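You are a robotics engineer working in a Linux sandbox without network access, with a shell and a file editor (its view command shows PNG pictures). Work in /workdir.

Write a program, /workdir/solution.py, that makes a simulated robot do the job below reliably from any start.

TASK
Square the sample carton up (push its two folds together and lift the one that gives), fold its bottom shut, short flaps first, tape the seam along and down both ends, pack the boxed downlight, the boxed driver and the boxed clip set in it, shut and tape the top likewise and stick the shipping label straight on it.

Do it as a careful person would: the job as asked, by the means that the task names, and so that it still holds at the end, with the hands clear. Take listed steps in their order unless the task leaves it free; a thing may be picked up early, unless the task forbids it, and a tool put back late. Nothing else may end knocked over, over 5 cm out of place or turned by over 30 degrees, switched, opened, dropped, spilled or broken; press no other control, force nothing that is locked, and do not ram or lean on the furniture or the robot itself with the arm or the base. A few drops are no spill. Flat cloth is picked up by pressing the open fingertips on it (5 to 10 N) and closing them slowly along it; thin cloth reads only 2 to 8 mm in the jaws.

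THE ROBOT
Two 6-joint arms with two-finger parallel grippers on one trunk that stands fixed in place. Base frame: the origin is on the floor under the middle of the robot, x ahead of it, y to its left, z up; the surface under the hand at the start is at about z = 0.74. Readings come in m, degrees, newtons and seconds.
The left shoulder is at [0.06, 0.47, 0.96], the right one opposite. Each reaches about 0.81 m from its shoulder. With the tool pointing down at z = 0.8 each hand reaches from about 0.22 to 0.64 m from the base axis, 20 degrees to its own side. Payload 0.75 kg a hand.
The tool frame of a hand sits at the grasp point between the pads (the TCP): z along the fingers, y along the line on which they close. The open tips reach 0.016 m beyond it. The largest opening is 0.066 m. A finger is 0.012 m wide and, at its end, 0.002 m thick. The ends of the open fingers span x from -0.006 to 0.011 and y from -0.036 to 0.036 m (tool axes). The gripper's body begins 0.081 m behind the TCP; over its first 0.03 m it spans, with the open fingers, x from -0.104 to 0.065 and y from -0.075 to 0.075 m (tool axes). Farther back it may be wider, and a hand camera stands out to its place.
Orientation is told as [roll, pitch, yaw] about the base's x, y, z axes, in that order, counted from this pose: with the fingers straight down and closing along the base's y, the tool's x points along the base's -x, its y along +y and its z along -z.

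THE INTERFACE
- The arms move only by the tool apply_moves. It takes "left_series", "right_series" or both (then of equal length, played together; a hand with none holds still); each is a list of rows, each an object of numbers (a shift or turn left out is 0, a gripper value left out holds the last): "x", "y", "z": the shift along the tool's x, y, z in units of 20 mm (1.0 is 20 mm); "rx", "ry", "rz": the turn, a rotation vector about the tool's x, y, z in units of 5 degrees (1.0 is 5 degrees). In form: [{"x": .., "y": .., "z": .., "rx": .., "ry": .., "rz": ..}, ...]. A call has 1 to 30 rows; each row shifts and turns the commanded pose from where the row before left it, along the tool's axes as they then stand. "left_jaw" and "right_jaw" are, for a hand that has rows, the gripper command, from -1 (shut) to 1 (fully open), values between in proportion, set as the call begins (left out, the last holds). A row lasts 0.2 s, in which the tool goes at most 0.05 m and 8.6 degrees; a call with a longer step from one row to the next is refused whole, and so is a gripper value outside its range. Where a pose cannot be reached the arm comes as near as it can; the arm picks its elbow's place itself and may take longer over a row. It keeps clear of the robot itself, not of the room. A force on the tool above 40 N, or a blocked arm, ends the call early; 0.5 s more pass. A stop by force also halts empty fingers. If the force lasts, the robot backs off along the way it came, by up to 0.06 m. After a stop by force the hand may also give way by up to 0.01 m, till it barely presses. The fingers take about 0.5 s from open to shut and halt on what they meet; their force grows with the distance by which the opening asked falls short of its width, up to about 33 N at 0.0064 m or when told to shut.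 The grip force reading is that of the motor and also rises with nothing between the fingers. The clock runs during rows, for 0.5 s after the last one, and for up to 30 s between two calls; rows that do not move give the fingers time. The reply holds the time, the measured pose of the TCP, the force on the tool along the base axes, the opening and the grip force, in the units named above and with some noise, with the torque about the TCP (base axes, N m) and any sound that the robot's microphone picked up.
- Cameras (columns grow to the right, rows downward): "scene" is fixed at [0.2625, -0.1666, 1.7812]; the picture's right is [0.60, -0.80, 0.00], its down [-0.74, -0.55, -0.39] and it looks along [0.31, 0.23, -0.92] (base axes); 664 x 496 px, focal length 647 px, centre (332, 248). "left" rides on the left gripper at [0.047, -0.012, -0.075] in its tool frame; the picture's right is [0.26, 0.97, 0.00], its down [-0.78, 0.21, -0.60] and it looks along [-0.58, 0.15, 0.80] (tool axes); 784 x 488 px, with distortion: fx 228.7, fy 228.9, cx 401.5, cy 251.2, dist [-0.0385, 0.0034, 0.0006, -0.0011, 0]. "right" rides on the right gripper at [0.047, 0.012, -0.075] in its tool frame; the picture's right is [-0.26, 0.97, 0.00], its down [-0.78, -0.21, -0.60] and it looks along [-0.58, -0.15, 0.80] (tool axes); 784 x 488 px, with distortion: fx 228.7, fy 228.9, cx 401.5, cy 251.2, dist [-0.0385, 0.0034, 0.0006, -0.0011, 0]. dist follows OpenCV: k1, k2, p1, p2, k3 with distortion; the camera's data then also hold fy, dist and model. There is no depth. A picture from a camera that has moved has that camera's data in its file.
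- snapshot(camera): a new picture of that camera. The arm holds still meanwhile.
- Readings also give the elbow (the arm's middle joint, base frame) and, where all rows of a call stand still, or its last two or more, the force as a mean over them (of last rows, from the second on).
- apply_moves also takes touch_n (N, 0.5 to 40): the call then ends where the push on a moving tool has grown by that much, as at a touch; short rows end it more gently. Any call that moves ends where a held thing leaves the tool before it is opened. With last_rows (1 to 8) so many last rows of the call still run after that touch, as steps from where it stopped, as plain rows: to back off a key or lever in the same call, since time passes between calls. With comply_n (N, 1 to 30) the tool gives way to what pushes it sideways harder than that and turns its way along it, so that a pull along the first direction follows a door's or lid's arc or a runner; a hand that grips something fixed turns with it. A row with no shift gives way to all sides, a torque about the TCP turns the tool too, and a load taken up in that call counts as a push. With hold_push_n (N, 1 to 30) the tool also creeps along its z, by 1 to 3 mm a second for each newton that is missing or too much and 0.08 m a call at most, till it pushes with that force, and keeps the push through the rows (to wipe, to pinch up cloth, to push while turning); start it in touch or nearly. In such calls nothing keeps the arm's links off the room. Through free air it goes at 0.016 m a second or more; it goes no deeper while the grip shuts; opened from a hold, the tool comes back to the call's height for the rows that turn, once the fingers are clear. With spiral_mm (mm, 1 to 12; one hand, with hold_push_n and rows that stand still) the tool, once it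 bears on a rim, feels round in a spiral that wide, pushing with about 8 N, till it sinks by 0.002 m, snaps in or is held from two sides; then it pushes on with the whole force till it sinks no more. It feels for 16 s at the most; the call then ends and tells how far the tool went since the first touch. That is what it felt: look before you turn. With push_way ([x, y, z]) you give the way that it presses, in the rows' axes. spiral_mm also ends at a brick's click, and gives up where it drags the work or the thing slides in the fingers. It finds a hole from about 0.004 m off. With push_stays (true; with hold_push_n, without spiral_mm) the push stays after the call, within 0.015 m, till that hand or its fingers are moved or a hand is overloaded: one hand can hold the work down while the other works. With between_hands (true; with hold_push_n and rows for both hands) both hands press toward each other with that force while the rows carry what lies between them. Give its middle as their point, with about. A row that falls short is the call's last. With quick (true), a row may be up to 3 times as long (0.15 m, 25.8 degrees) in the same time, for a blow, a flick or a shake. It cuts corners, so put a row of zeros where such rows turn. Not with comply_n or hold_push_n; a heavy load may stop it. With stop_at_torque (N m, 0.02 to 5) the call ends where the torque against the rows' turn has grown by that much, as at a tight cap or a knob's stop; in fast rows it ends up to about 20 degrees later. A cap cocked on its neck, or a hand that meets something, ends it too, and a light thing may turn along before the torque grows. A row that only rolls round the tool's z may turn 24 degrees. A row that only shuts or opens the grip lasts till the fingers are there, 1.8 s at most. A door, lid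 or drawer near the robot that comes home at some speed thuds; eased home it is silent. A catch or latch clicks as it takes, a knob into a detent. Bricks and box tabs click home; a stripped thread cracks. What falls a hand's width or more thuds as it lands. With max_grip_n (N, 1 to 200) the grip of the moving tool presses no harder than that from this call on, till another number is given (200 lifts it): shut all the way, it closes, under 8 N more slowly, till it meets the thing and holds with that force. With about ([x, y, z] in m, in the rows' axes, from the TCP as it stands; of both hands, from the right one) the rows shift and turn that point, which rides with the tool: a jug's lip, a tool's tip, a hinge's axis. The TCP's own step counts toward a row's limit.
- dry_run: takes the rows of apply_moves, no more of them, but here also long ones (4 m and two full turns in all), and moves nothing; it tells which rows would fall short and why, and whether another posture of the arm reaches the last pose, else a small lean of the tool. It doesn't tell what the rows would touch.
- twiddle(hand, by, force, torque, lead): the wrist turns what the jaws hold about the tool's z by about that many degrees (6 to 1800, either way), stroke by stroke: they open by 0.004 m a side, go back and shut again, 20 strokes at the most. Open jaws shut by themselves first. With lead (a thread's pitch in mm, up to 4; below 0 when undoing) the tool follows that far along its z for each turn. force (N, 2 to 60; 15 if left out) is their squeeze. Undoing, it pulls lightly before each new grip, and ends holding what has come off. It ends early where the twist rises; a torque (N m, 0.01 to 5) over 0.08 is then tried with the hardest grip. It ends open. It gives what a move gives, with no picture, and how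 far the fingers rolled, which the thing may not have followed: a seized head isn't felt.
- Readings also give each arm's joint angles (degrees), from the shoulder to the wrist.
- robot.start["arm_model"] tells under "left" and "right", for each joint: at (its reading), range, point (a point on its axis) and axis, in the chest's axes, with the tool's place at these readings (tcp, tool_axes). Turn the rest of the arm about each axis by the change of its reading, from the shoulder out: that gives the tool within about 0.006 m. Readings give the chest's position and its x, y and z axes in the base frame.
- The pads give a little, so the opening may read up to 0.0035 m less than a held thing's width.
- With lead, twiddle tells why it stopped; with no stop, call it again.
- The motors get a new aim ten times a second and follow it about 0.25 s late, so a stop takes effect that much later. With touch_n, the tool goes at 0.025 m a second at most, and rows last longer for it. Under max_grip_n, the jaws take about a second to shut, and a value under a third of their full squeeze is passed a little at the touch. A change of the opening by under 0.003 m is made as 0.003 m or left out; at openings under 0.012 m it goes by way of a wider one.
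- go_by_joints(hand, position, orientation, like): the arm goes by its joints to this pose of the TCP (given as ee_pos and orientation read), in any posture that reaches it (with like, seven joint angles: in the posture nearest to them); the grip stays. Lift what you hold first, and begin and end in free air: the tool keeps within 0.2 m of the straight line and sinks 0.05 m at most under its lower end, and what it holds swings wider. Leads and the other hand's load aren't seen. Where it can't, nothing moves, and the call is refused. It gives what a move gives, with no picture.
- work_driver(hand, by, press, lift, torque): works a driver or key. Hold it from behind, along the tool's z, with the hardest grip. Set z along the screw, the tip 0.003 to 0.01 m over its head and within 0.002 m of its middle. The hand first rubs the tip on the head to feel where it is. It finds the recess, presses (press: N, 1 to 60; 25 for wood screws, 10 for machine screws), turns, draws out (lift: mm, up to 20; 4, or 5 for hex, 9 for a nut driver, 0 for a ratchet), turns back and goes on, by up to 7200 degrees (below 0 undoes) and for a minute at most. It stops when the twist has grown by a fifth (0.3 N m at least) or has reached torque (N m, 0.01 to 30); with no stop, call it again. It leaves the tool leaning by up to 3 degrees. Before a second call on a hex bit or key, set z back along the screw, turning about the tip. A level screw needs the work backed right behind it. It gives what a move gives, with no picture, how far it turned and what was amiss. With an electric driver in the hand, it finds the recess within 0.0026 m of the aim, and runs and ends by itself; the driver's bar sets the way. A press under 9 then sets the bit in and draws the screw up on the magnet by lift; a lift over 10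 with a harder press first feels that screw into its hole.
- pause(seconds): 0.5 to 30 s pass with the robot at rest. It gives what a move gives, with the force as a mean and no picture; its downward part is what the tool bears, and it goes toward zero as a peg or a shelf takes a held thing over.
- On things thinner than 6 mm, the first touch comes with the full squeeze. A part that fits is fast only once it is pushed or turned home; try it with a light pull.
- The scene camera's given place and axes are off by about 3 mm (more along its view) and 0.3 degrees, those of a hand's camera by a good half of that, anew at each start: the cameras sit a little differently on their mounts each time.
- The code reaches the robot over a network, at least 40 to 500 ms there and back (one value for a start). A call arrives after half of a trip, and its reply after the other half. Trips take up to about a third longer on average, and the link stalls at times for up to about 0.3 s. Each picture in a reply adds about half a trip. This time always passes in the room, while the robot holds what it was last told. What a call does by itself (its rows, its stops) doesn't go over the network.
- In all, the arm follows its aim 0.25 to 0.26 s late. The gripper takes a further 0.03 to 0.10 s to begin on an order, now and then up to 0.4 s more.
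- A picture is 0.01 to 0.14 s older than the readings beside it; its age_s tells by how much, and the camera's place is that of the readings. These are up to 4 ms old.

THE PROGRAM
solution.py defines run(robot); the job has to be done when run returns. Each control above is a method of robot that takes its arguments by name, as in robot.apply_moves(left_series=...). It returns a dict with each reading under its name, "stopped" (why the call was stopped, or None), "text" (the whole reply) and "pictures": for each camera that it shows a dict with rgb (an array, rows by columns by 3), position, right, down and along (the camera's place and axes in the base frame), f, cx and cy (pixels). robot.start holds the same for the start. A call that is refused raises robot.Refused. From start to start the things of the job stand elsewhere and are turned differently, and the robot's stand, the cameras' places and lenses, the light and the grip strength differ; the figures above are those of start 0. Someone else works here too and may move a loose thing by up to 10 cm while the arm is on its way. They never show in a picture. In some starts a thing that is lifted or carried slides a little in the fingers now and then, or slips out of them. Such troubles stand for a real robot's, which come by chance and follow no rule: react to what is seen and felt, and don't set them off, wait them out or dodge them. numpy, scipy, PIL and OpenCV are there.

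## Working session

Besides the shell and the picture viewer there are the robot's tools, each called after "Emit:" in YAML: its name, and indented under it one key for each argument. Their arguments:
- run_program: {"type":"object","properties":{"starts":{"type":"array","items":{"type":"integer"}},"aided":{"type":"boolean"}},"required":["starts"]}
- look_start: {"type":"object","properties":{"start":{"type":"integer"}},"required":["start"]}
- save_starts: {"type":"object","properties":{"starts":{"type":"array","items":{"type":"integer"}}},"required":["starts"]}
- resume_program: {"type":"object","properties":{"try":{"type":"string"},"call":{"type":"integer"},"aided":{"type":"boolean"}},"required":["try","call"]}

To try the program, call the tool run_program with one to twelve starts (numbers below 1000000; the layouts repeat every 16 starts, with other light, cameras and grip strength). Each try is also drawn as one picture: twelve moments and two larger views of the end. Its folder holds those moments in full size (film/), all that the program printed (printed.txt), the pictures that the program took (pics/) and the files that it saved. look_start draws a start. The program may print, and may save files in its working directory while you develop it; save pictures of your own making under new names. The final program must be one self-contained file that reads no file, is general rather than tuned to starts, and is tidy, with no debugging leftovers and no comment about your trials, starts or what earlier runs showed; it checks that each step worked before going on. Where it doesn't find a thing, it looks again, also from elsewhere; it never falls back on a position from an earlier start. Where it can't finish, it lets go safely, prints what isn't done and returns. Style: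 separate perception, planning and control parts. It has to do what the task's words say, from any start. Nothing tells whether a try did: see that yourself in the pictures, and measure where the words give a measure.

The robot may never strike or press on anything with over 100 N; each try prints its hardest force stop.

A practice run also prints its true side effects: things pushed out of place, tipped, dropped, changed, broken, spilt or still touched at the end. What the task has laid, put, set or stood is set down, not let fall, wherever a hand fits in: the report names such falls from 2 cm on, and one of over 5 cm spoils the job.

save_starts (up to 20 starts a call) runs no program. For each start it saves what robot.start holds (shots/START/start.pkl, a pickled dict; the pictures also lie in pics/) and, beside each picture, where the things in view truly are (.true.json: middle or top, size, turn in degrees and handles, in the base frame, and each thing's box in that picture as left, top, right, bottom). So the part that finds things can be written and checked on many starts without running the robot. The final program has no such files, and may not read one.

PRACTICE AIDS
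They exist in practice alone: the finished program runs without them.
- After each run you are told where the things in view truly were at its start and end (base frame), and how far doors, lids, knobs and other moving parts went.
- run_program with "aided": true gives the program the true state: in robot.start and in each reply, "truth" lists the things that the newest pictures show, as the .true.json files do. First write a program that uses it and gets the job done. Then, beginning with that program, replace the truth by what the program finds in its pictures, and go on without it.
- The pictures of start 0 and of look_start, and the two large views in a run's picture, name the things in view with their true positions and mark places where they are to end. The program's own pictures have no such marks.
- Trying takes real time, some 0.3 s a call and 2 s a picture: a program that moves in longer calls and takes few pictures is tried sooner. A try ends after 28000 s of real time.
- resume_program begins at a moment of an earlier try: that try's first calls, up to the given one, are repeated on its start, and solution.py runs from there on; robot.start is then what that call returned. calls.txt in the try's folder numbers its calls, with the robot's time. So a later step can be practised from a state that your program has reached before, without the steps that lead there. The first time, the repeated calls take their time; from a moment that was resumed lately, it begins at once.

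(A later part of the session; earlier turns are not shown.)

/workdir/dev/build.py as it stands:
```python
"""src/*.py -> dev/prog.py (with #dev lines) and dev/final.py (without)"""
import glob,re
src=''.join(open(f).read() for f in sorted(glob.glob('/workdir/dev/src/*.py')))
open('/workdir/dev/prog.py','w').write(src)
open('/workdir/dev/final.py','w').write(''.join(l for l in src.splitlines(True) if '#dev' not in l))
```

```bash
cd /workdir; python3 dev/build.py; ls -la dev/final.py solution.py; wc -l dev/final.py; diff dev/final.py solution.py | head -150
```

```text
-rw-r--r-- 1 agent agent 154267 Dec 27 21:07 dev/final.py
-rw-r--r-- 1 agent agent 153332 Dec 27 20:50 solution.py
3109 dev/final.py
499,502d498
< def chroma_of(rgb):
<     return -np.diff(np.log(cv2.GaussianBlur(rgb, (0, 0), 0.7) + 4), axis=2)
< 
< 
513,516c509,511
<         self.rgb = np.asarray(picture["rgb"], np.float32)[..., :3]
<         soft = cv2.GaussianBlur(self.rgb, (0, 0), 0.7) + 4
<         self.light, self.chroma, self.burnt = soft.mean(2), chroma_of(self.rgb), soft[..., 0] > 253
<         self.lit = self.light > min(75, 0.5 * np.percentile(self.light, 90))
---
>         soft = cv2.GaussianBlur(np.asarray(picture["rgb"], np.float32)[..., :3], (0, 0), 0.7) + 4
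>         self.light, self.chroma = soft.mean(2), -np.diff(np.log(soft), axis=2)
>         self.burnt = soft[..., 0] > 253
570c565
<         lit = self.plan(self.lit, TABLE) > 0.5
---
>         lit = self.plan(self.light, TABLE) > 70
572c567
<         bins = np.arange(-0.505, 0.9, 0.01)
---
>         bins = np.arange(-0.205, 0.6, 0.01)
587c582
<         self.tint, self.chroma = tint, chroma_of(self.unclipped(*tint + PAPER.chroma))
---
>         self.tint = tint
592,597d586
<     def unclipped(self, a, b):
<         """The picture with burnt-out green and blue raised to what a thing of this chroma would have there."""
<         white, clipped = np.exp([a, 0, -b], dtype=np.float32), self.rgb > 249
<         full = white * np.where(clipped, 255 / white.min(), self.rgb / white).min(2, keepdims=True)
<         return np.where(clipped & [False, True, True], np.fmax(self.rgb, full), self.rgb)
< 
605c594
<         return (np.abs(a) < 0.045) & (np.abs(b) < 0.055) & self.lit
---
>         return (np.abs(a) < 0.045) & (np.abs(b) < 0.055) & (self.light > 75)
2395,2396c2384
<         """What find() makes of the views. Where that is nothing, the parked hands look again from elsewhere,
<         and then each camera is left out in turn, as one may be dazzled."""
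---
>         """What find() makes of the views. Where that is nothing, the parked hands look again from elsewhere."""
2403,2406d2390
<         for camera in Calibration.CAMERAS:
<             others = [view for view in views if view.camera != camera]
<             if found is None and 0 < len(others) < len(views):
<                 found = find(others)
```

```bash
cd /workdir; cp dev/final.py solution.py; cp dev/final.py dev/final_111.py; cp -r dev/src dev/src_111; awk 'length>125' solution.py | wc -l; grep -n -i "DEV\b\|#dev\|truth\|open(" solution.py | head; python3 -m pyflakes solution.py 2>&1 | head; python3 -c "import ast;ast.parse(open('solution.py').read())"
```

```text
0
python3.13: No module named pyflakes
```

Emit:
run_program:
  starts: [407,429,320,321,329,336,325,434,382,330,332,427]

```text
start 407: the program ran to its end; ended at 2259 s after 863 calls; force stops 0; side effects: none; picture: runs/117_start407/film.png
truly, at the start (base frame, m): sample carton middle [0.407, -0.105, 0.742], turned -85.0 degrees; boxed downlight middle [0.489, 0.127, 0.761], turned 63.0 degrees; sample carton inside top [0.362, -0.109, 0.828], turned -85.0 degrees; boxed driver middle [0.293, 0.184, 0.756], turned -12.0 degrees; boxed clip set middle [0.301, 0.083, 0.755], turned -99.0 degrees; shipping label middle [0.67, -0.392, 0.815], turned -99.0 degrees; sample carton back bottom flap middle [0.327, -0.283, 0.752], turned to 0.0 degrees (shut 90.0, open 0.0); sample carton back wall middle [0.421, -0.275, 0.752], turned to 178.0 degrees (shut 90.0, open 0.0); sample carton right bottom flap middle [0.334, -0.317, 0.745], turned to -0.0 degrees (shut 90.0, open 0.0); sample carton right wall middle [0.424, -0.31, 0.745], turned to 2.0 degrees (shut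 90.0, open 0.0); sample carton back top flap middle [0.514, -0.267, 0.752], turned to 0.0 degrees (shut 90.0, open 0.0); sample carton right top flap middle [0.514, -0.302, 0.745], turned to -0.0 degrees (shut 90.0, open 0.0); sample carton front bottom flap middle [0.313, -0.113, 0.742], turned to 0.0 degrees (shut 90.0, open 0.0); sample carton left wall middle [0.404, -0.07, 0.749], turned to 2.0 degrees (shut 90.0, open 0.0); sample carton left bottom flap middle [0.314, -0.078, 0.749], turned to 0.0 degrees (shut 90.0, open 0.0); sample carton left top flap middle [0.493, -0.063, 0.749], turned to 0.0 degrees (shut 90.0, open 0.0)
truly, at the end (base frame, m): sample carton middle [0.356, -0.118, 0.792], turned 151.0 degrees; shipping label middle [0.375, -0.071, 0.845], turned -119.0 degrees; red tape gun middle [0.372, -0.583, 0.769], turned 15.0 degrees
truly, parts that move: sample carton back bottom flap turns from 90 (shut) to 0 (open) degrees: 0 at the start, -0.4 to 90.4 on the way, 90 at the end; sample carton back wall turns from 90 (shut) to 0 (open) degrees: 178 at the start, 45 to 178 on the way, 92.2 at the end; sample carton right bottom flap turns from 90 (shut) to 0 (open) degrees: -0 at the start, -0 to 153.9 on the way, 89.7 at the end; sample carton right wall turns from 90 (shut) to 0 (open) degrees: 2 at the start, 2 to 135 on the way, 87.8 at the end; sample carton back top flap turns from 90 (shut) to 0 (open) degrees: 0 at the start, -3.9 to 90.3 on the way, 89.9 at the end; sample carton right top flap turns from 90 (shut) to 0 (open) degrees: -0 at the start, -0 to 121.6 on the way, 89.8 at the end; sample carton front bottom flap turns from 90 (shut) to 0 (open) degrees: 0 at the start, 0 to 90.4 on the way, 90 at the end; sample carton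 left wall turns from 90 (shut) to 0 (open) degrees: 2 at the start, 2 to 135 on the way, 87.8 at the end
The carton is packed, taped and labelled.

start 429: the program ran to its end; ended at 2119 s after 851 calls; force stops 0; side effects: none; picture: runs/117_start429/film.png
truly, at the start (base frame, m): sample carton middle [0.35, -0.073, 0.742], turned -103.0 degrees; boxed downlight middle [0.545, 0.239, 0.761], turned 69.0 degrees; sample carton inside top [0.306, -0.063, 0.828], turned -103.0 degrees; boxed driver middle [0.356, 0.312, 0.756], turned 36.0 degrees; boxed clip set middle [0.263, 0.189, 0.755], turned -166.0 degrees; shipping label middle [0.723, -0.276, 0.815], turned -102.0 degrees; sample carton left wall middle [0.357, -0.039, 0.749], turned to 2.0 degrees (shut 90.0, open 0.0); sample carton left bottom flap middle [0.27, -0.019, 0.749], turned to 0.0 degrees (shut 90.0, open 0.0); sample carton front bottom flap middle [0.258, -0.052, 0.742], turned to 0.0 degrees (shut 90.0, open 0.0); sample carton left top flap middle [0.445, -0.059, 0.749], turned to 0.0 degrees (shut 90.0, open 0.0); sample carton front top flap middle [0.441, -0.094, 0.742], turned to 0.0 degrees (shut 90.0, open 0.0); sample carton back wall middle [0.312, -0.239, 0.752], turned to 178.0 degrees (shut 90.0, open 0.0); sample carton back bottom flap middle [0.221, -0.218, 0.752], turned to 0.0 degrees (shut 90.0, open 0.0); sample carton back top flap middle [0.404, -0.259, 0.752], turned to 0.0 degrees (shut 90.0, open 0.0); red tape gun middle [0.482, -0.422, 0.769], turned 10.0 degrees
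truly, at the end (base frame, m): sample carton middle [0.347, -0.118, 0.792], turned 150.0 degrees; shipping label middle [0.367, -0.076, 0.845], turned -120.0 degrees; red tape gun middle [0.476, -0.416, 0.769], turned 12.0 degrees
truly, parts that move: sample carton left wall turns from 90 (shut) to 0 (open) degrees: 2 at the start, 2 to 135 on the way, 87.8 at the end; sample carton left bottom flap turns from 90 (shut) to 0 (open) degrees: 0 at the start, 0 to 153.6 on the way, 89.7 at the end; sample carton front bottom flap turns from 90 (shut) to 0 (open) degrees: 0 at the start, -0.2 to 90.4 on the way, 90 at the end; sample carton left top flap turns from 90 (shut) to 0 (open) degrees: 0 at the start, 0 to 123.6 on the way, 89.8 at the end; sample carton front top flap turns from 90 (shut) to 0 (open) degrees: 0 at the start, -1.8 to 90.3 on the way, 90.1 at the end; sample carton back wall turns from 90 (shut) to 0 (open) degrees: 178 at the start, 45 to 178 on the way, 92.2 at the end; sample carton back bottom flap turns from 90 (shut) to 0 (open) degrees: 0 at the start, -0.2 to 90.4 on the way, 89.8 at the end; sample carton back top flap turns from 90 (shut) to 0 (open) degrees: 0 at the start, -2.1 to 90.3 on the way, 89.9 at the end
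The carton is packed, taped and labelled.

start 320: the program ran to its end; ended at 2003 s after 854 calls; force stops 0; side effects: none; picture: runs/117_start320/film.png
truly, at the start (base frame, m): sample carton middle [0.475, 0.081, 0.742], turned -90.0 degrees; boxed downlight middle [0.659, 0.42, 0.761], turned 134.0 degrees; sample carton inside top [0.43, 0.081, 0.828], turned -90.0 degrees; boxed driver middle [0.39, 0.306, 0.756], turned -177.0 degrees; boxed clip set middle [0.688, 0.228, 0.755], turned -43.0 degrees; shipping label middle [0.71, -0.204, 0.815], turned -90.0 degrees; sample carton back bottom flap middle [0.381, -0.089, 0.752], turned to 0.0 degrees (shut 90.0, open 0.0); sample carton right bottom flap middle [0.385, -0.124, 0.745], turned to -0.0 degrees (shut 90.0, open 0.0); sample carton front bottom flap middle [0.381, 0.081, 0.742], turned to 0.0 degrees (shut 90.0, open 0.0); sample carton left bottom flap middle [0.385, 0.116, 0.749], turned to 0.0 degrees (shut 90.0, open 0.0); sample carton back wall middle [0.475, -0.089, 0.752], turned to 178.0 degrees (shut 90.0, open 0.0); sample carton right wall middle [0.475, -0.124, 0.745], turned to 2.0 degrees (shut 90.0, open 0.0); sample carton left wall middle [0.475, 0.116, 0.749], turned to 2.0 degrees (shut 90.0, open 0.0); sample carton back top flap middle [0.569, -0.089, 0.752], turned to 0.0 degrees (shut 90.0, open 0.0); sample carton right top flap middle [0.565, -0.124, 0.745], turned to -0.0 degrees (shut 90.0, open 0.0); sample carton front top flap middle [0.569, 0.081, 0.742], turned to 0.0 degrees (shut 90.0, open 0.0)
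truly, at the end (base frame, m): sample carton middle [0.378, -0.113, 0.792], turned 151.0 degrees; shipping label middle [0.395, -0.07, 0.845], turned -120.0 degrees
truly, parts that move: sample carton back bottom flap turns from 90 (shut) to 0 (open) degrees: 0 at the start, -0.6 to 90.4 on the way, 90 at the end; sample carton right bottom flap turns from 90 (shut) to 0 (open) degrees: -0 at the start, -0 to 154.5 on the way, 89.7 at the end; sample carton front bottom flap turns from 90 (shut) to 0 (open) degrees: 0 at the start, 0 to 90.4 on the way, 90 at the end; sample carton left bottom flap turns from 90 (shut) to 0 (open) degrees: 0 at the start, 0 to 153.6 on the way, 89.7 at the end; sample carton back wall turns from 90 (shut) to 0 (open) degrees: 178 at the start, 45 to 178 on the way, 92.2 at the end; sample carton right wall turns from 90 (shut) to 0 (open) degrees: 2 at the start, 2 to 135 on the way, 87.8 at the end; sample carton left wall turns from 90 (shut) to 0 (open) degrees: 2 at the start, 2 to 135 on the way, 87.8 at the end; sample carton back top flap turns from 90 (shut) to 0 (open) degrees: 0 at the start, -3 to 90.3 on the way, 89.9 at the end
Trouble: the driver has been moved
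The carton is packed, taped and labelled.

start 321: the program ran to its end; ended at 2056 s after 842 calls; force stops 0; side effects: none; picture: runs/117_start321/film.png
truly, at the start (base frame, m): sample carton middle [0.471, 0.014, 0.742], turned -125.0 degrees; boxed downlight middle [0.457, 0.383, 0.761], turned -96.0 degrees; sample carton inside top [0.434, 0.04, 0.828], turned -125.0 degrees; boxed driver middle [0.34, 0.224, 0.756], turned 52.0 degrees; boxed clip set middle [0.237, 0.282, 0.755], turned -101.0 degrees; shipping label middle [0.686, -0.228, 0.815], turned -74.0 degrees; sample carton back bottom flap middle [0.296, -0.071, 0.752], turned to 0.0 degrees (shut 90.0, open 0.0); sample carton back wall middle [0.373, -0.125, 0.752], turned to 178.0 degrees (shut 90.0, open 0.0); sample carton back top flap middle [0.45, -0.179, 0.752], turned to 0.0 degrees (shut 90.0, open 0.0); sample carton front bottom flap middle [0.394, 0.068, 0.742], turned to 0.0 degrees (shut 90.0, open 0.0); sample carton left bottom flap middle [0.417, 0.094, 0.749], turned to 0.0 degrees (shut 90.0, open 0.0); sample carton left wall middle [0.491, 0.043, 0.749], turned to 2.0 degrees (shut 90.0, open 0.0); sample carton front top flap middle [0.547, -0.04, 0.742], turned to 0.0 degrees (shut 90.0, open 0.0); sample carton left top flap middle [0.564, -0.009, 0.749], turned to 0.0 degrees (shut 90.0, open 0.0)
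truly, at the end (base frame, m): sample carton middle [0.347, -0.119, 0.792], turned 151.0 degrees; shipping label middle [0.363, -0.074, 0.845], turned -119.0 degrees; red tape gun middle [0.45, -0.434, 0.769], turned -7.0 degrees
truly, parts that move: sample carton back bottom flap turns from 90 (shut) to 0 (open) degrees: 0 at the start, 0 to 90.3 on the way, 90 at the end; sample carton back wall turns from 90 (shut) to 0 (open) degrees: 178 at the start, 45 to 178 on the way, 92 at the end; sample carton back top flap turns from 90 (shut) to 0 (open) degrees: 0 at the start, -1.4 to 90.3 on the way, 89.9 at the end; sample carton front bottom flap turns from 90 (shut) to 0 (open) degrees: 0 at the start, -0.1 to 90.4 on the way, 90 at the end; sample carton left bottom flap turns from 90 (shut) to 0 (open) degrees: 0 at the start, 0 to 153.3 on the way, 89.7 at the end; sample carton left wall turns from 90 (shut) to 0 (open) degrees: 2 at the start, 2 to 135 on the way, 88 at the end; sample carton front top flap turns from 90 (shut) to 0 (open) degrees: 0 at the start, -3.6 to 90.3 on the way, 90.1 at the end; sample carton left top flap turns from 90 (shut) to 0 (open) degrees: 0 at the start, 0 to 124.4 on the way, 89.8 at the end
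The carton is packed, taped and labelled.

start 329: the program ran to its end; ended at 2031 s after 839 calls; force stops 0; side effects: none; picture: runs/117_start329/film.png
truly, at the start (base frame, m): sample carton middle [0.375, -0.019, 0.742], turned -90.0 degrees; boxed downlight middle [0.545, 0.195, 0.761], turned -158.0 degrees; sample carton inside top [0.33, -0.019, 0.828], turned -90.0 degrees; boxed driver middle [0.396, 0.333, 0.756], turned -171.0 degrees; boxed clip set middle [0.391, 0.218, 0.755], turned 64.0 degrees; shipping label middle [0.61, -0.304, 0.815], turned -90.0 degrees; sample carton front bottom flap middle [0.281, -0.019, 0.742], turned to 0.0 degrees (shut 90.0, open 0.0); sample carton left bottom flap middle [0.285, 0.016, 0.749], turned to 0.0 degrees (shut 90.0, open 0.0); sample carton back bottom flap middle [0.281, -0.189, 0.752], turned to 0.0 degrees (shut 90.0, open 0.0); sample carton left wall middle [0.375, 0.016, 0.749], turned to 2.0 degrees (shut 90.0, open 0.0); sample carton back wall middle [0.375, -0.189, 0.752], turned to 178.0 degrees (shut 90.0, open 0.0); sample carton left top flap middle [0.465, 0.016, 0.749], turned to 0.0 degrees (shut 90.0, open 0.0); sample carton front top flap middle [0.469, -0.019, 0.742], turned to 0.0 degrees (shut 90.0, open 0.0); sample carton back top flap middle [0.469, -0.189, 0.752], turned to 0.0 degrees (shut 90.0, open 0.0)
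truly, at the end (base frame, m): sample carton middle [0.346, -0.118, 0.792], turned 149.0 degrees; shipping label middle [0.367, -0.075, 0.845], turned -121.0 degrees; red tape gun middle [0.405, -0.451, 0.769], turned 6.0 degrees
truly, parts that move: sample carton front bottom flap turns from 90 (shut) to 0 (open) degrees: 0 at the start, -0.3 to 90.4 on the way, 90 at the end; sample carton left bottom flap turns from 90 (shut) to 0 (open) degrees: 0 at the start, 0 to 154.1 on the way, 89.7 at the end; sample carton back bottom flap turns from 90 (shut) to 0 (open) degrees: 0 at the start, -0.5 to 90.4 on the way, 89.6 at the end; sample carton left wall turns from 90 (shut) to 0 (open) degrees: 2 at the start, 2 to 135 on the way, 87.8 at the end; sample carton back wall turns from 90 (shut) to 0 (open) degrees: 178 at the start, 45 to 178 on the way, 92.2 at the end; sample carton left top flap turns from 90 (shut) to 0 (open) degrees: 0 at the start, 0 to 124.4 on the way, 89.8 at the end; sample carton front top flap turns from 90 (shut) to 0 (open) degrees: 0 at the start, -2.2 to 90.3 on the way, 90 at the end; sample carton back top flap turns from 90 (shut) to 0 (open) degrees: 0 at the start, -1.7 to 90.3 on the way, 89.9 at the end
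The carton is packed, taped and labelled.

start 336: the program ran to its end; ended at 1980 s after 807 calls; force stops 0; side effects: none; picture: runs/117_start336/film.png
truly, at the start (base frame, m): boxed downlight middle [0.659, 0.42, 0.761], turned 134.0 degrees; sample carton inside top [0.43, 0.081, 0.828], turned -90.0 degrees; boxed driver middle [0.39, 0.306, 0.756], turned -177.0 degrees; boxed clip set middle [0.688, 0.228, 0.755], turned -43.0 degrees; shipping label middle [0.71, -0.204, 0.815], turned -90.0 degrees; sample carton back bottom flap middle [0.381, -0.089, 0.752], turned to 0.0 degrees (shut 90.0, open 0.0); sample carton back wall middle [0.475, -0.089, 0.752], turned to 178.0 degrees (shut 90.0, open 0.0); sample carton front bottom flap middle [0.381, 0.081, 0.742], turned to 0.0 degrees (shut 90.0, open 0.0); sample carton left bottom flap middle [0.385, 0.116, 0.749], turned to 0.0 degrees (shut 90.0, open 0.0); sample carton left wall middle [0.475, 0.116, 0.749], turned to 2.0 degrees (shut 90.0, open 0.0); sample carton back top flap middle [0.569, -0.089, 0.752], turned to 0.0 degrees (shut 90.0, open 0.0); sample carton front top flap middle [0.569, 0.081, 0.742], turned to 0.0 degrees (shut 90.0, open 0.0); sample carton left top flap middle [0.565, 0.116, 0.749], turned to 0.0 degrees (shut 90.0, open 0.0); red tape gun middle [0.499, -0.357, 0.769], turned 5.0 degrees
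truly, at the end (base frame, m): sample carton middle [0.381, -0.116, 0.792], turned 150.0 degrees; shipping label middle [0.4, -0.071, 0.845], turned -120.0 degrees
truly, parts that move: sample carton back bottom flap turns from 90 (shut) to 0 (open) degrees: 0 at the start, -0.3 to 90.4 on the way, 89.8 at the end; sample carton back wall turns from 90 (shut) to 0 (open) degrees: 178 at the start, 45 to 178 on the way, 92.1 at the end; sample carton front bottom flap turns from 90 (shut) to 0 (open) degrees: 0 at the start, 0 to 90.4 on the way, 90 at the end; sample carton left bottom flap turns from 90 (shut) to 0 (open) degrees: 0 at the start, 0 to 154 on the way, 89.7 at the end; sample carton left wall turns from 90 (shut) to 0 (open) degrees: 2 at the start, 2 to 135 on the way, 87.9 at the end; sample carton back top flap turns from 90 (shut) to 0 (open) degrees: 0 at the start, -2.1 to 90.3 on the way, 89.9 at the end; sample carton front top flap turns from 90 (shut) to 0 (open) degrees: 0 at the start, -2.4 to 90.3 on the way, 90.1 at the end; sample carton left top flap turns from 90 (shut) to 0 (open) degrees: 0 at the start, 0 to 124.4 on the way, 89.8 at the end
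The carton is packed, taped and labelled.

start 325: the program ran to its end; ended at 2153 s after 807 calls; force stops 0; side effects: none; picture: runs/117_start325/film.png
truly, at the start (base frame, m): sample carton middle [0.375, 0.131, 0.742], turned -90.0 degrees; boxed downlight middle [0.588, 0.186, 0.761], turned -106.0 degrees; sample carton inside top [0.33, 0.131, 0.828], turned -90.0 degrees; boxed driver middle [0.493, 0.364, 0.756], turned 97.0 degrees; boxed clip set middle [0.281, 0.358, 0.755], turned -4.0 degrees; shipping label middle [0.61, -0.154, 0.815], turned -90.0 degrees; sample carton back bottom flap middle [0.281, -0.039, 0.752], turned to 0.0 degrees (shut 90.0, open 0.0); sample carton back wall middle [0.375, -0.039, 0.752], turned to 178.0 degrees (shut 90.0, open 0.0); sample carton front bottom flap middle [0.281, 0.131, 0.742], turned to 0.0 degrees (shut 90.0, open 0.0); sample carton back top flap middle [0.469, -0.039, 0.752], turned to 0.0 degrees (shut 90.0, open 0.0); sample carton left bottom flap middle [0.285, 0.166, 0.749], turned to 0.0 degrees (shut 90.0, open 0.0); sample carton left wall middle [0.375, 0.166, 0.749], turned to 2.0 degrees (shut 90.0, open 0.0); sample carton front top flap middle [0.469, 0.131, 0.742], turned to 0.0 degrees (shut 90.0, open 0.0); sample carton left top flap middle [0.465, 0.166, 0.749], turned to 0.0 degrees (shut 90.0, open 0.0); red tape gun middle [0.399, -0.307, 0.769], turned 5.0 degrees
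truly, at the end (base frame, m): sample carton middle [0.345, -0.069, 0.792], turned 150.0 degrees; shipping label middle [0.361, -0.025, 0.845], turned -120.0 degrees; red tape gun middle [0.396, -0.305, 0.769], turned 5.0 degrees
truly, parts that move: sample carton back bottom flap turns from 90 (shut) to 0 (open) degrees: 0 at the start, -0.3 to 90.4 on the way, 89.7 at the end; sample carton back wall turns from 90 (shut) to 0 (open) degrees: 178 at the start, 45 to 178 on the way, 92.1 at the end; sample carton front bottom flap turns from 90 (shut) to 0 (open) degrees: 0 at the start, -0.7 to 90.4 on the way, 90 at the end; sample carton back top flap turns from 90 (shut) to 0 (open) degrees: 0 at the start, -3.3 to 90.3 on the way, 89.9 at the end; sample carton left bottom flap turns from 90 (shut) to 0 (open) degrees: 0 at the start, 0 to 153.5 on the way, 89.7 at the end; sample carton left wall turns from 90 (shut) to 0 (open) degrees: 2 at the start, 2 to 135 on the way, 87.9 at the end; sample carton front top flap turns from 90 (shut) to 0 (open) degrees: 0 at the start, -3.2 to 90.3 on the way, 90.1 at the end; sample carton left top flap turns from 90 (shut) to 0 (open) degrees: 0 at the start, 0 to 123.5 on the way, 89.8 at the end
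The carton is packed, taped and labelled.

start 434: the program did not end by itself; ended at 100 s after 65 calls; force stops 0; side effects: none; picture: runs/117_start434/film.png
truly, at the start (base frame, m): sample carton middle [0.375, -0.019, 0.742], turned -90.0 degrees; boxed downlight middle [0.459, 0.278, 0.761], turned -105.0 degrees; sample carton inside top [0.33, -0.019, 0.828], turned -90.0 degrees; boxed driver middle [0.582, -0.021, 0.756], turned 45.0 degrees; boxed clip set middle [0.221, 0.209, 0.755], turned -92.0 degrees; shipping label middle [0.61, -0.304, 0.815], turned -90.0 degrees; sample carton back wall middle [0.375, -0.189, 0.752], turned to 178.0 degrees (shut 90.0, open 0.0); sample carton back top flap middle [0.469, -0.189, 0.752], turned to 0.0 degrees (shut 90.0, open 0.0); sample carton back bottom flap middle [0.281, -0.189, 0.752], turned to 0.0 degrees (shut 90.0, open 0.0); sample carton front top flap middle [0.469, -0.019, 0.742], turned to 0.0 degrees (shut 90.0, open 0.0); sample carton left wall middle [0.375, 0.016, 0.749], turned to 2.0 degrees (shut 90.0, open 0.0); sample carton front bottom flap middle [0.281, -0.019, 0.742], turned to 0.0 degrees (shut 90.0, open 0.0); sample carton left top flap middle [0.465, 0.016, 0.749], turned to 0.0 degrees (shut 90.0, open 0.0); sample carton left bottom flap middle [0.285, 0.016, 0.749], turned to 0.0 degrees (shut 90.0, open 0.0); label feeder middle [0.636, -0.304, 0.777], turned -90.0 degrees; red tape gun middle [0.399, -0.457, 0.769], turned 5.0 degrees
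truly, at the end (base frame, m): sample carton middle [0.375, -0.019, 0.742], turned -90.0 degrees; boxed downlight middle [0.459, 0.278, 0.761], turned -105.0 degrees; sample carton inside top [0.33, -0.019, 0.828], turned -90.0 degrees; boxed driver middle [0.582, -0.021, 0.756], turned 45.0 degrees; boxed clip set middle [0.221, 0.209, 0.755], turned -92.0 degrees; shipping label middle [0.61, -0.304, 0.815], turned -90.0 degrees; red tape gun middle [0.399, -0.457, 0.769], turned 5.0 degrees
truly, parts that move: sample carton back wall turns from 90 (shut) to 0 (open) degrees: 178 at the start, 178 to 178 on the way, 178 at the end; sample carton back top flap turns from 90 (shut) to 0 (open) degrees: 0 at the start, 0 to 0 on the way, 0 at the end; sample carton back bottom flap turns from 90 (shut) to 0 (open) degrees: 0 at the start, 0 to 0 on the way, 0 at the end; sample carton front top flap turns from 90 (shut) to 0 (open) degrees: 0 at the start, 0 to 0 on the way, 0 at the end; sample carton left wall turns from 90 (shut) to 0 (open) degrees: 2 at the start, 2 to 2 on the way, 2 at the end; sample carton front bottom flap turns from 90 (shut) to 0 (open) degrees: 0 at the start, 0 to 0 on the way, 0 at the end; sample carton left top flap turns from 90 (shut) to 0 (open) degrees: 0 at the start, 0 to 0 on the way, 0 at the end; sample carton left bottom flap turns from 90 (shut) to 0 (open) degrees: 0 at the start, 0 to 0 on the way, 0 at the end

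start 382: the program ran to its end; ended at 2086 s after 873 calls; force stops 0; side effects: none; picture: runs/117_start382/film.png
truly, at the start (base frame, m): sample carton middle [0.413, -0.025, 0.742], turned -68.0 degrees; boxed downlight middle [0.536, 0.162, 0.761], turned -4.0 degrees; sample carton inside top [0.372, -0.042, 0.828], turned -68.0 degrees; boxed driver middle [0.61, 0.044, 0.756], turned -107.0 degrees; boxed clip set middle [0.585, 0.306, 0.755], turned -115.0 degrees; shipping label middle [0.68, -0.275, 0.815], turned -115.0 degrees; sample carton left wall middle [0.4, 0.008, 0.749], turned to 2.0 degrees (shut 90.0, open 0.0); sample carton left bottom flap middle [0.316, -0.026, 0.749], turned to 0.0 degrees (shut 90.0, open 0.0); sample carton front bottom flap middle [0.326, -0.06, 0.742], turned to 0.0 degrees (shut 90.0, open 0.0); sample carton left top flap middle [0.483, 0.042, 0.749], turned to 0.0 degrees (shut 90.0, open 0.0); sample carton back bottom flap middle [0.39, -0.217, 0.752], turned to 0.0 degrees (shut 90.0, open 0.0); sample carton front top flap middle [0.5, 0.011, 0.742], turned to 0.0 degrees (shut 90.0, open 0.0); sample carton back wall middle [0.477, -0.182, 0.752], turned to 178.0 degrees (shut 90.0, open 0.0); sample carton back top flap middle [0.564, -0.147, 0.752], turned to 0.0 degrees (shut 90.0, open 0.0); red tape gun middle [0.371, -0.418, 0.769], turned 6.0 degrees; leaflet middle [0.764, 0.056, 0.873], turned -90.0 degrees
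truly, at the end (base frame, m): sample carton middle [0.348, -0.12, 0.792], turned 150.0 degrees; shipping label middle [0.367, -0.077, 0.845], turned -120.0 degrees; red tape gun middle [0.367, -0.42, 0.769], turned 6.0 degrees
truly, parts that move: sample carton left wall turns from 90 (shut) to 0 (open) degrees: 2 at the start, 2 to 135 on the way, 87.9 at the end; sample carton left bottom flap turns from 90 (shut) to 0 (open) degrees: 0 at the start, 0 to 154.5 on the way, 89.7 at the end; sample carton front bottom flap turns from 90 (shut) to 0 (open) degrees: 0 at the start, -0.1 to 90.4 on the way, 90 at the end; sample carton left top flap turns from 90 (shut) to 0 (open) degrees: 0 at the start, 0 to 121.8 on the way, 89.8 at the end; sample carton back bottom flap turns from 90 (shut) to 0 (open) degrees: 0 at the start, 0 to 90.4 on the way, 90 at the end; sample carton front top flap turns from 90 (shut) to 0 (open) degrees: 0 at the start, -2.9 to 90.3 on the way, 90.1 at the end; sample carton back wall turns from 90 (shut) to 0 (open) degrees: 178 at the start, 45 to 178 on the way, 92.1 at the end; sample carton back top flap turns from 90 (shut) to 0 (open) degrees: 0 at the start, -1.5 to 90.3 on the way, 89.9 at the end
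Trouble: a move was stopped: stopped in row 8 (right hand): the held thing left the tool; the commanded pose is now the measured one
The carton is packed, taped and labelled.

start 330: the program ran to its end; ended at 2109 s after 838 calls; force stops 0; side effects: none; picture: runs/117_start330/film.png
truly, at the start (base frame, m): boxed downlight middle [0.457, 0.318, 0.761], turned -152.0 degrees; sample carton inside top [0.43, -0.012, 0.828], turned -97.0 degrees; boxed driver middle [0.287, 0.178, 0.756], turned -74.0 degrees; boxed clip set middle [0.296, 0.343, 0.755], turned 62.0 degrees; shipping label middle [0.635, -0.247, 0.815], turned -100.0 degrees; sample carton back bottom flap middle [0.361, -0.175, 0.752], turned to 0.0 degrees (shut 90.0, open 0.0); sample carton back wall middle [0.454, -0.186, 0.752], turned to 178.0 degrees (shut 90.0, open 0.0); sample carton left bottom flap middle [0.389, 0.028, 0.749], turned to 0.0 degrees (shut 90.0, open 0.0); sample carton front bottom flap middle [0.381, -0.006, 0.742], turned to 0.0 degrees (shut 90.0, open 0.0); sample carton left wall middle [0.478, 0.018, 0.749], turned to 2.0 degrees (shut 90.0, open 0.0); sample carton back top flap middle [0.547, -0.197, 0.752], turned to 0.0 degrees (shut 90.0, open 0.0); sample carton front top flap middle [0.567, -0.028, 0.742], turned to 0.0 degrees (shut 90.0, open 0.0); sample carton left top flap middle [0.567, 0.007, 0.749], turned to 0.0 degrees (shut 90.0, open 0.0); label feeder middle [0.661, -0.252, 0.777], turned -100.0 degrees
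truly, at the end (base frame, m): sample carton middle [0.35, -0.117, 0.792], turned 150.0 degrees; shipping label middle [0.371, -0.075, 0.845], turned -120.0 degrees
truly, parts that move: sample carton back bottom flap turns from 90 (shut) to 0 (open) degrees: 0 at the start, -0.3 to 90.4 on the way, 90 at the end; sample carton back wall turns from 90 (shut) to 0 (open) degrees: 178 at the start, 45 to 178 on the way, 92.2 at the end; sample carton left bottom flap turns from 90 (shut) to 0 (open) degrees: 0 at the start, 0 to 153.6 on the way, 89.7 at the end; sample carton front bottom flap turns from 90 (shut) to 0 (open) degrees: 0 at the start, -0.5 to 90.4 on the way, 90 at the end; sample carton left wall turns from 90 (shut) to 0 (open) degrees: 2 at the start, 2 to 135 on the way, 87.8 at the end; sample carton back top flap turns from 90 (shut) to 0 (open) degrees: 0 at the start, -1.3 to 90.3 on the way, 89.9 at the end; sample carton front top flap turns from 90 (shut) to 0 (open) degrees: 0 at the start, -2.2 to 90.3 on the way, 90.1 at the end; sample carton left top flap turns from 90 (shut) to 0 (open) degrees: 0 at the start, 0 to 121.6 on the way, 89.8 at the end
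The carton is packed, taped and labelled.

start 332: the program ran to its end; ended at 2274 s after 850 calls; force stops 0; side effects: none; picture: runs/117_start332/film.png
truly, at the start (base frame, m): sample carton middle [0.427, -0.102, 0.742], turned -88.0 degrees; boxed downlight middle [0.651, 0.137, 0.761], turned 67.0 degrees; sample carton inside top [0.382, -0.104, 0.828], turned -88.0 degrees; boxed driver middle [0.413, 0.124, 0.756], turned 97.0 degrees; boxed clip set middle [0.547, 0.334, 0.755], turned 90.0 degrees; shipping label middle [0.713, -0.28, 0.815], turned -70.0 degrees; sample carton front bottom flap middle [0.333, -0.106, 0.742], turned to 0.0 degrees (shut 90.0, open 0.0); sample carton left bottom flap middle [0.336, -0.07, 0.749], turned to 0.0 degrees (shut 90.0, open 0.0); sample carton back bottom flap middle [0.339, -0.275, 0.752], turned to 0.0 degrees (shut 90.0, open 0.0); sample carton left wall middle [0.425, -0.067, 0.749], turned to 2.0 degrees (shut 90.0, open 0.0); sample carton back wall middle [0.433, -0.272, 0.752], turned to 178.0 degrees (shut 90.0, open 0.0); sample carton left top flap middle [0.515, -0.064, 0.749], turned to 0.0 degrees (shut 90.0, open 0.0); sample carton front top flap middle [0.521, -0.099, 0.742], turned to 0.0 degrees (shut 90.0, open 0.0); sample carton back top flap middle [0.527, -0.269, 0.752], turned to 0.0 degrees (shut 90.0, open 0.0)
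truly, at the end (base frame, m): sample carton middle [0.383, -0.119, 0.792], turned 150.0 degrees; shipping label middle [0.403, -0.076, 0.845], turned -119.0 degrees
truly, parts that move: sample carton front bottom flap turns from 90 (shut) to 0 (open) degrees: 0 at the start, -0.6 to 90.4 on the way, 90 at the end; sample carton left bottom flap turns from 90 (shut) to 0 (open) degrees: 0 at the start, 0 to 153.8 on the way, 89.7 at the end; sample carton back bottom flap turns from 90 (shut) to 0 (open) degrees: 0 at the start, -0.4 to 90.4 on the way, 89.8 at the end; sample carton left wall turns from 90 (shut) to 0 (open) degrees: 2 at the start, 2 to 135 on the way, 87.9 at the end; sample carton back wall turns from 90 (shut) to 0 (open) degrees: 178 at the start, 45 to 178 on the way, 92.1 at the end; sample carton left top flap turns from 90 (shut) to 0 (open) degrees: 0 at the start, 0 to 124 on the way, 89.8 at the end; sample carton front top flap turns from 90 (shut) to 0 (open) degrees: 0 at the start, -2.3 to 90.3 on the way, 90.1 at the end; sample carton back top flap turns from 90 (shut) to 0 (open) degrees: 0 at the start, -1.5 to 90.3 on the way, 89.9 at the end
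The carton is packed, taped and labelled.

start 427: the program ran to its end; ended at 2425 s after 1052 calls; force stops 0; side effects: none; picture: runs/117_start427/film.png
truly, at the start (base frame, m): sample carton middle [0.378, 0.009, 0.742], turned -102.0 degrees; boxed downlight middle [0.495, 0.324, 0.761], turned -60.0 degrees; sample carton inside top [0.334, 0.018, 0.828], turned -102.0 degrees; boxed driver middle [0.305, 0.422, 0.756], turned 6.0 degrees; boxed clip set middle [0.321, 0.292, 0.755], turned -37.0 degrees; shipping label middle [0.66, -0.255, 0.815], turned -91.0 degrees; sample carton back bottom flap middle [0.251, -0.138, 0.752], turned to 0.0 degrees (shut 90.0, open 0.0); sample carton front bottom flap middle [0.286, 0.028, 0.742], turned to 0.0 degrees (shut 90.0, open 0.0); sample carton left bottom flap middle [0.297, 0.062, 0.749], turned to 0.0 degrees (shut 90.0, open 0.0); sample carton back wall middle [0.343, -0.158, 0.752], turned to 178.0 degrees (shut 90.0, open 0.0); sample carton left wall middle [0.385, 0.043, 0.749], turned to 2.0 degrees (shut 90.0, open 0.0); sample carton back top flap middle [0.434, -0.177, 0.752], turned to 0.0 degrees (shut 90.0, open 0.0); sample carton front top flap middle [0.469, -0.011, 0.742], turned to 0.0 degrees (shut 90.0, open 0.0); sample carton left top flap middle [0.473, 0.024, 0.749], turned to 0.0 degrees (shut 90.0, open 0.0); leaflet middle [0.727, 0.136, 0.873], turned -86.0 degrees
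truly, at the end (base frame, m): sample carton middle [0.345, -0.12, 0.792], turned 150.0 degrees; shipping label middle [0.363, -0.076, 0.845], turned -120.0 degrees; red tape gun middle [0.432, -0.417, 0.769], turned -11.0 degrees
truly, parts that move: sample carton back bottom flap turns from 90 (shut) to 0 (open) degrees: 0 at the start, -0.3 to 90.4 on the way, 89.8 at the end; sample carton front bottom flap turns from 90 (shut) to 0 (open) degrees: 0 at the start, -0.7 to 90.4 on the way, 90 at the end; sample carton left bottom flap turns from 90 (shut) to 0 (open) degrees: 0 at the start, 0 to 153.2 on the way, 89.7 at the end; sample carton back wall turns from 90 (shut) to 0 (open) degrees: 178 at the start, 45 to 178 on the way, 91.8 at the end; sample carton left wall turns from 90 (shut) to 0 (open) degrees: 2 at the start, 2 to 135 on the way, 88.3 at the end; sample carton back top flap turns from 90 (shut) to 0 (open) degrees: 0 at the start, -1.9 to 90.3 on the way, 89.9 at the end; sample carton front top flap turns from 90 (shut) to 0 (open) degrees: 0 at the start, -3 to 90.3 on the way, 90.2 at the end; sample carton left top flap turns from 90 (shut) to 0 (open) degrees: 0 at the start, 0 to 122.3 on the way, 90 at the end
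The carton is packed, taped and labelled.
```

```bash
cd /workdir; ls runs/117_start434 runs/117_start434/pics | head -60; cat runs/117_start434/printed.txt; tail -20 runs/117_start434/calls.txt | cut -c1-300
```

```text
runs/117_start434:
calls.txt
film
film.png
pics
printed.txt
solution.py

runs/117_start434/pics:
000_left.json
000_left.png
000_right.json
000_right.png
000_scene.json
000_scene.png
001_scene.json
001_scene.png
006_scene.json
006_scene.png
007_left.json
007_left.png
008_right.json
008_right.png
011_left.json
011_left.png
015_left.json
015_left.png
019_left.json
019_left.png
022_left.json
022_left.png
026_left.json
026_left.png
030_left.json
030_left.png
034_left.json
034_left.png
038_left.json
038_left.png
041_left.json
041_left.png
047_right.json
047_right.png
051_right.json
051_right.png
055_right.json
055_right.png
058_right.json
058_right.png
062_right.json
062_right.png
066_right.json
066_right.png
069_right.json
069_right.png
073_right.json
073_right.png
077_right.json
077_right.png
46 69.7 s apply_moves
47 71.2 s pause
48 71.4 s snapshot
49 74.3 s apply_moves
50 75.9 s pause
51 76.0 s snapshot
52 78.5 s apply_moves
53 80.0 s pause
54 80.1 s snapshot
55 82.7 s apply_moves
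56 84.3 s pause
57 84.4 s snapshot
58 88.1 s apply_moves
59 89.7 s pause
60 89.9 s snapshot
61 92.0 s apply_moves
62 93.6 s pause
63 93.7 s snapshot
64 99.0 s apply_moves
65 99.8 s go_by_joints
```

View /workdir/runs/117_start434/film.png

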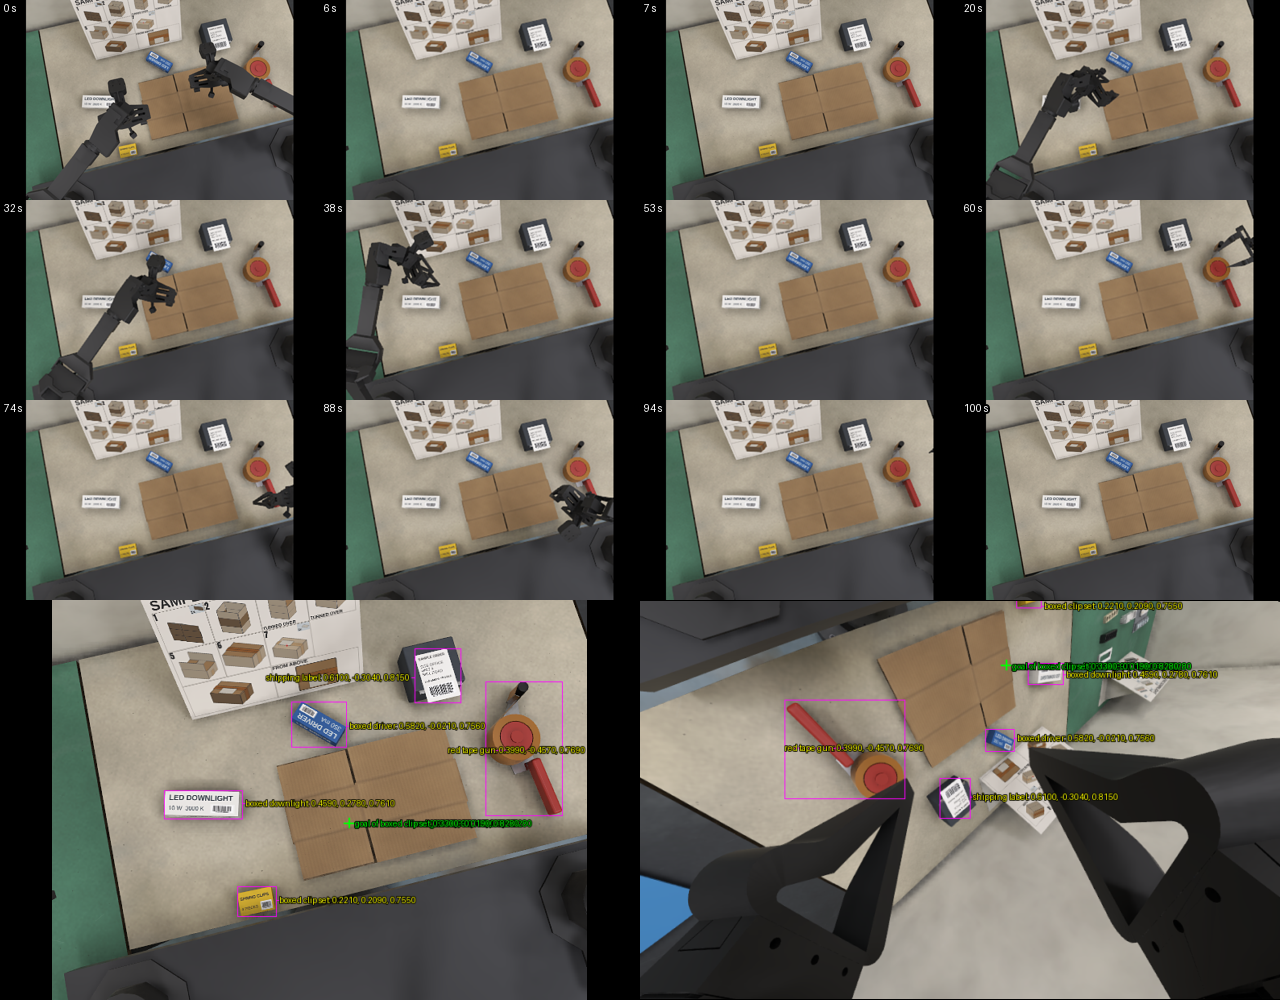

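```bash
cd /workdir; ls dev dev/src; grep -n "^class \|^def \|    def " solution.py | sed -n 1,90p; cat dev/stub.py; free -g; nproc
```

```text
dev:
__pycache__
base.py
both.sh
boxpnp.py
build.py
cam.py
casts.pkl
casts.py
cmodel.py
dry.py
dry_more.py
dryall.sh
dryrand.py
ed.py
ends.py
exp
final.py
final_090.py
final_105.py
final_107.py
final_111.py
fitcore.py
glog.sh
harness.py
ident.py
ident2.py
ident3.py
kin.py
l.sh
lastpics.py
layouts.json
layouts.py
logs.sh
mont.py
off.py
out.sh
pair.py
pic.py
prog.py
prog_107.py
recast.py
rig0.py
scenes.py
seams.py
search_tape.py
src
src_094
src_099
src_102
src_103
src_105
src_107
src_111
st2.py
st3.py
state
stub.py
survey.pkl
survey.py
t1.py
t_boxes.py
t_cal.py
t_cast.py
t_find.py
t_hang.py
t_hang2.py
t_hang3.py
t_hang4.py
t_hang5.py
t_hang6.py
t_label.py
t_lost.py
t_over.py
t_sag.py
t_seam.py
t_slide.py
tl.sh
tops.py
v_hang.py
walls.py

dev/src:
10_geometry.py
20_shapes.py
30_perception.py
40_planning.py
42_plan_room.py
44_plan_carton.py
46_plan_flaps.py
47_plan_tape.py
48_plan_packing.py
49_plan_label.py
50_control.py
60_job.py
21:class Trouble(Exception):
25:class OutOfReach(Trouble):
38:def sin(angle):
42:def cos(angle):
46:def norm(vector):
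50:def unit(vector):
54:def cross(a, b):
58:def wrap(angle, period=360.0):
62:def bearing(vector):
66:def level(angle):
71:def turn(axis, angle):
78:def spin(vector):
84:def rotvec(rotation):
88:def axes_along(z, x):
95:class Frame:
98:    def __init__(self, origin=ZERO, axes=np.eye(3), push=ZERO, twist=ZERO):
102:    def __matmul__(self, inner):
106:    def yaw(self):
109:    def at(self, local):
112:    def local(self, point):
115:    def inverse(self):
118:    def shifted(self, shift):
121:    def turned(self, rotation):
124:    def nudged(self, change):
128:    def pushing(self, push=ZERO, twist=ZERO):
131:    def offset_to(self, other):
134:    def blend(self, other, share):
139:def place_of(frame):
143:def is_near(frame, other, distance, angle):
147:def standing(x, y, z, yaw):
151:class Solids:
154:    def __init__(self, blocks):
157:    def __add__(self, other):
160:    def blocks(self):
163:    def placed(self, frame):
166:    def points(self, which, local):
170:    def skin(self, spacing=0.02):
178:    def distance(self, points):
183:    def hits(self, eye, rays):
192:    def outline(self, eye, spacing, gap):
217:def block(low, high):
225:def disc(x, y, radius, low, high, count=8):
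244:def leaning(toward, lean, yaw=0.0):
249:def shoulder(hand):
253:class Posture:
256:    def __init__(self, hand, joints):
268:    def jacobian(self, point):
274:def joint_solutions(hand, tcp):
291:def joint_margin(joints):
295:def hand_solids(opening):
310:def arm_solids(hand, joints, opening):
331:class Carton:
343:    def lies(self):
347:    def closed_below(self):
350:    def with_flaps(self, *upper):
354:    def ground(self):
359:    def walls(self):
366:    def solids(self):
379:def lying_carton(x, y, yaw, corner):
386:def flat_carton(x, y, yaw):
391:def upright_carton(x, y, yaw, corner=90.0, upper=(0, 0, 0, 0), closed_below=False):
401:class Box:
407:    def floor(self):
410:    def solids(self):
414:def lying_box(size, x, y, yaw, floor=TABLE):
438:def hanging(slip):
443:def resting_gun(x, y, yaw, rest=GUN_RESTS[0]):
454:def drooping_label(held, droops):
471:class Colour:
499:def chroma_of(rgb):
503:class View:
506:    def __init__(self, camera, picture, arms):
520:    def project(self, points, frame=None):
529:    def rays(self, pixels):
533:    def sees(self, points, border=3):
538:    def covered(self, solids):
548:    def blind_to(self, solids):
554:    def seen_from(self, frame):
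559:    def shows(self, point):
562:    def plan(self, image, height):
568:    def guess_tint(self):
586:    def set_tint(self, tint):
592:    def unclipped(self, a, b):
598:    def shades(self, ratio):
603:    def bare_table(self):
607:    def layer(self, colour):
628:class Edges:
632:    def __init__(self, view, layer, solids, reach, screen=None):
649:    def scan(self, layer, at, normal, reach):
666:    def agreeing(self, solids, frame, pixels, metres):
import sys; sys.path.insert(0,'/workdir/dev')
import harness
def run(robot): harness.run(robot,tries=3)
               total        used        free      shared  buff/cache   available
Mem:               3           0           2           0           0           3
Swap:              0           0           0
2
```

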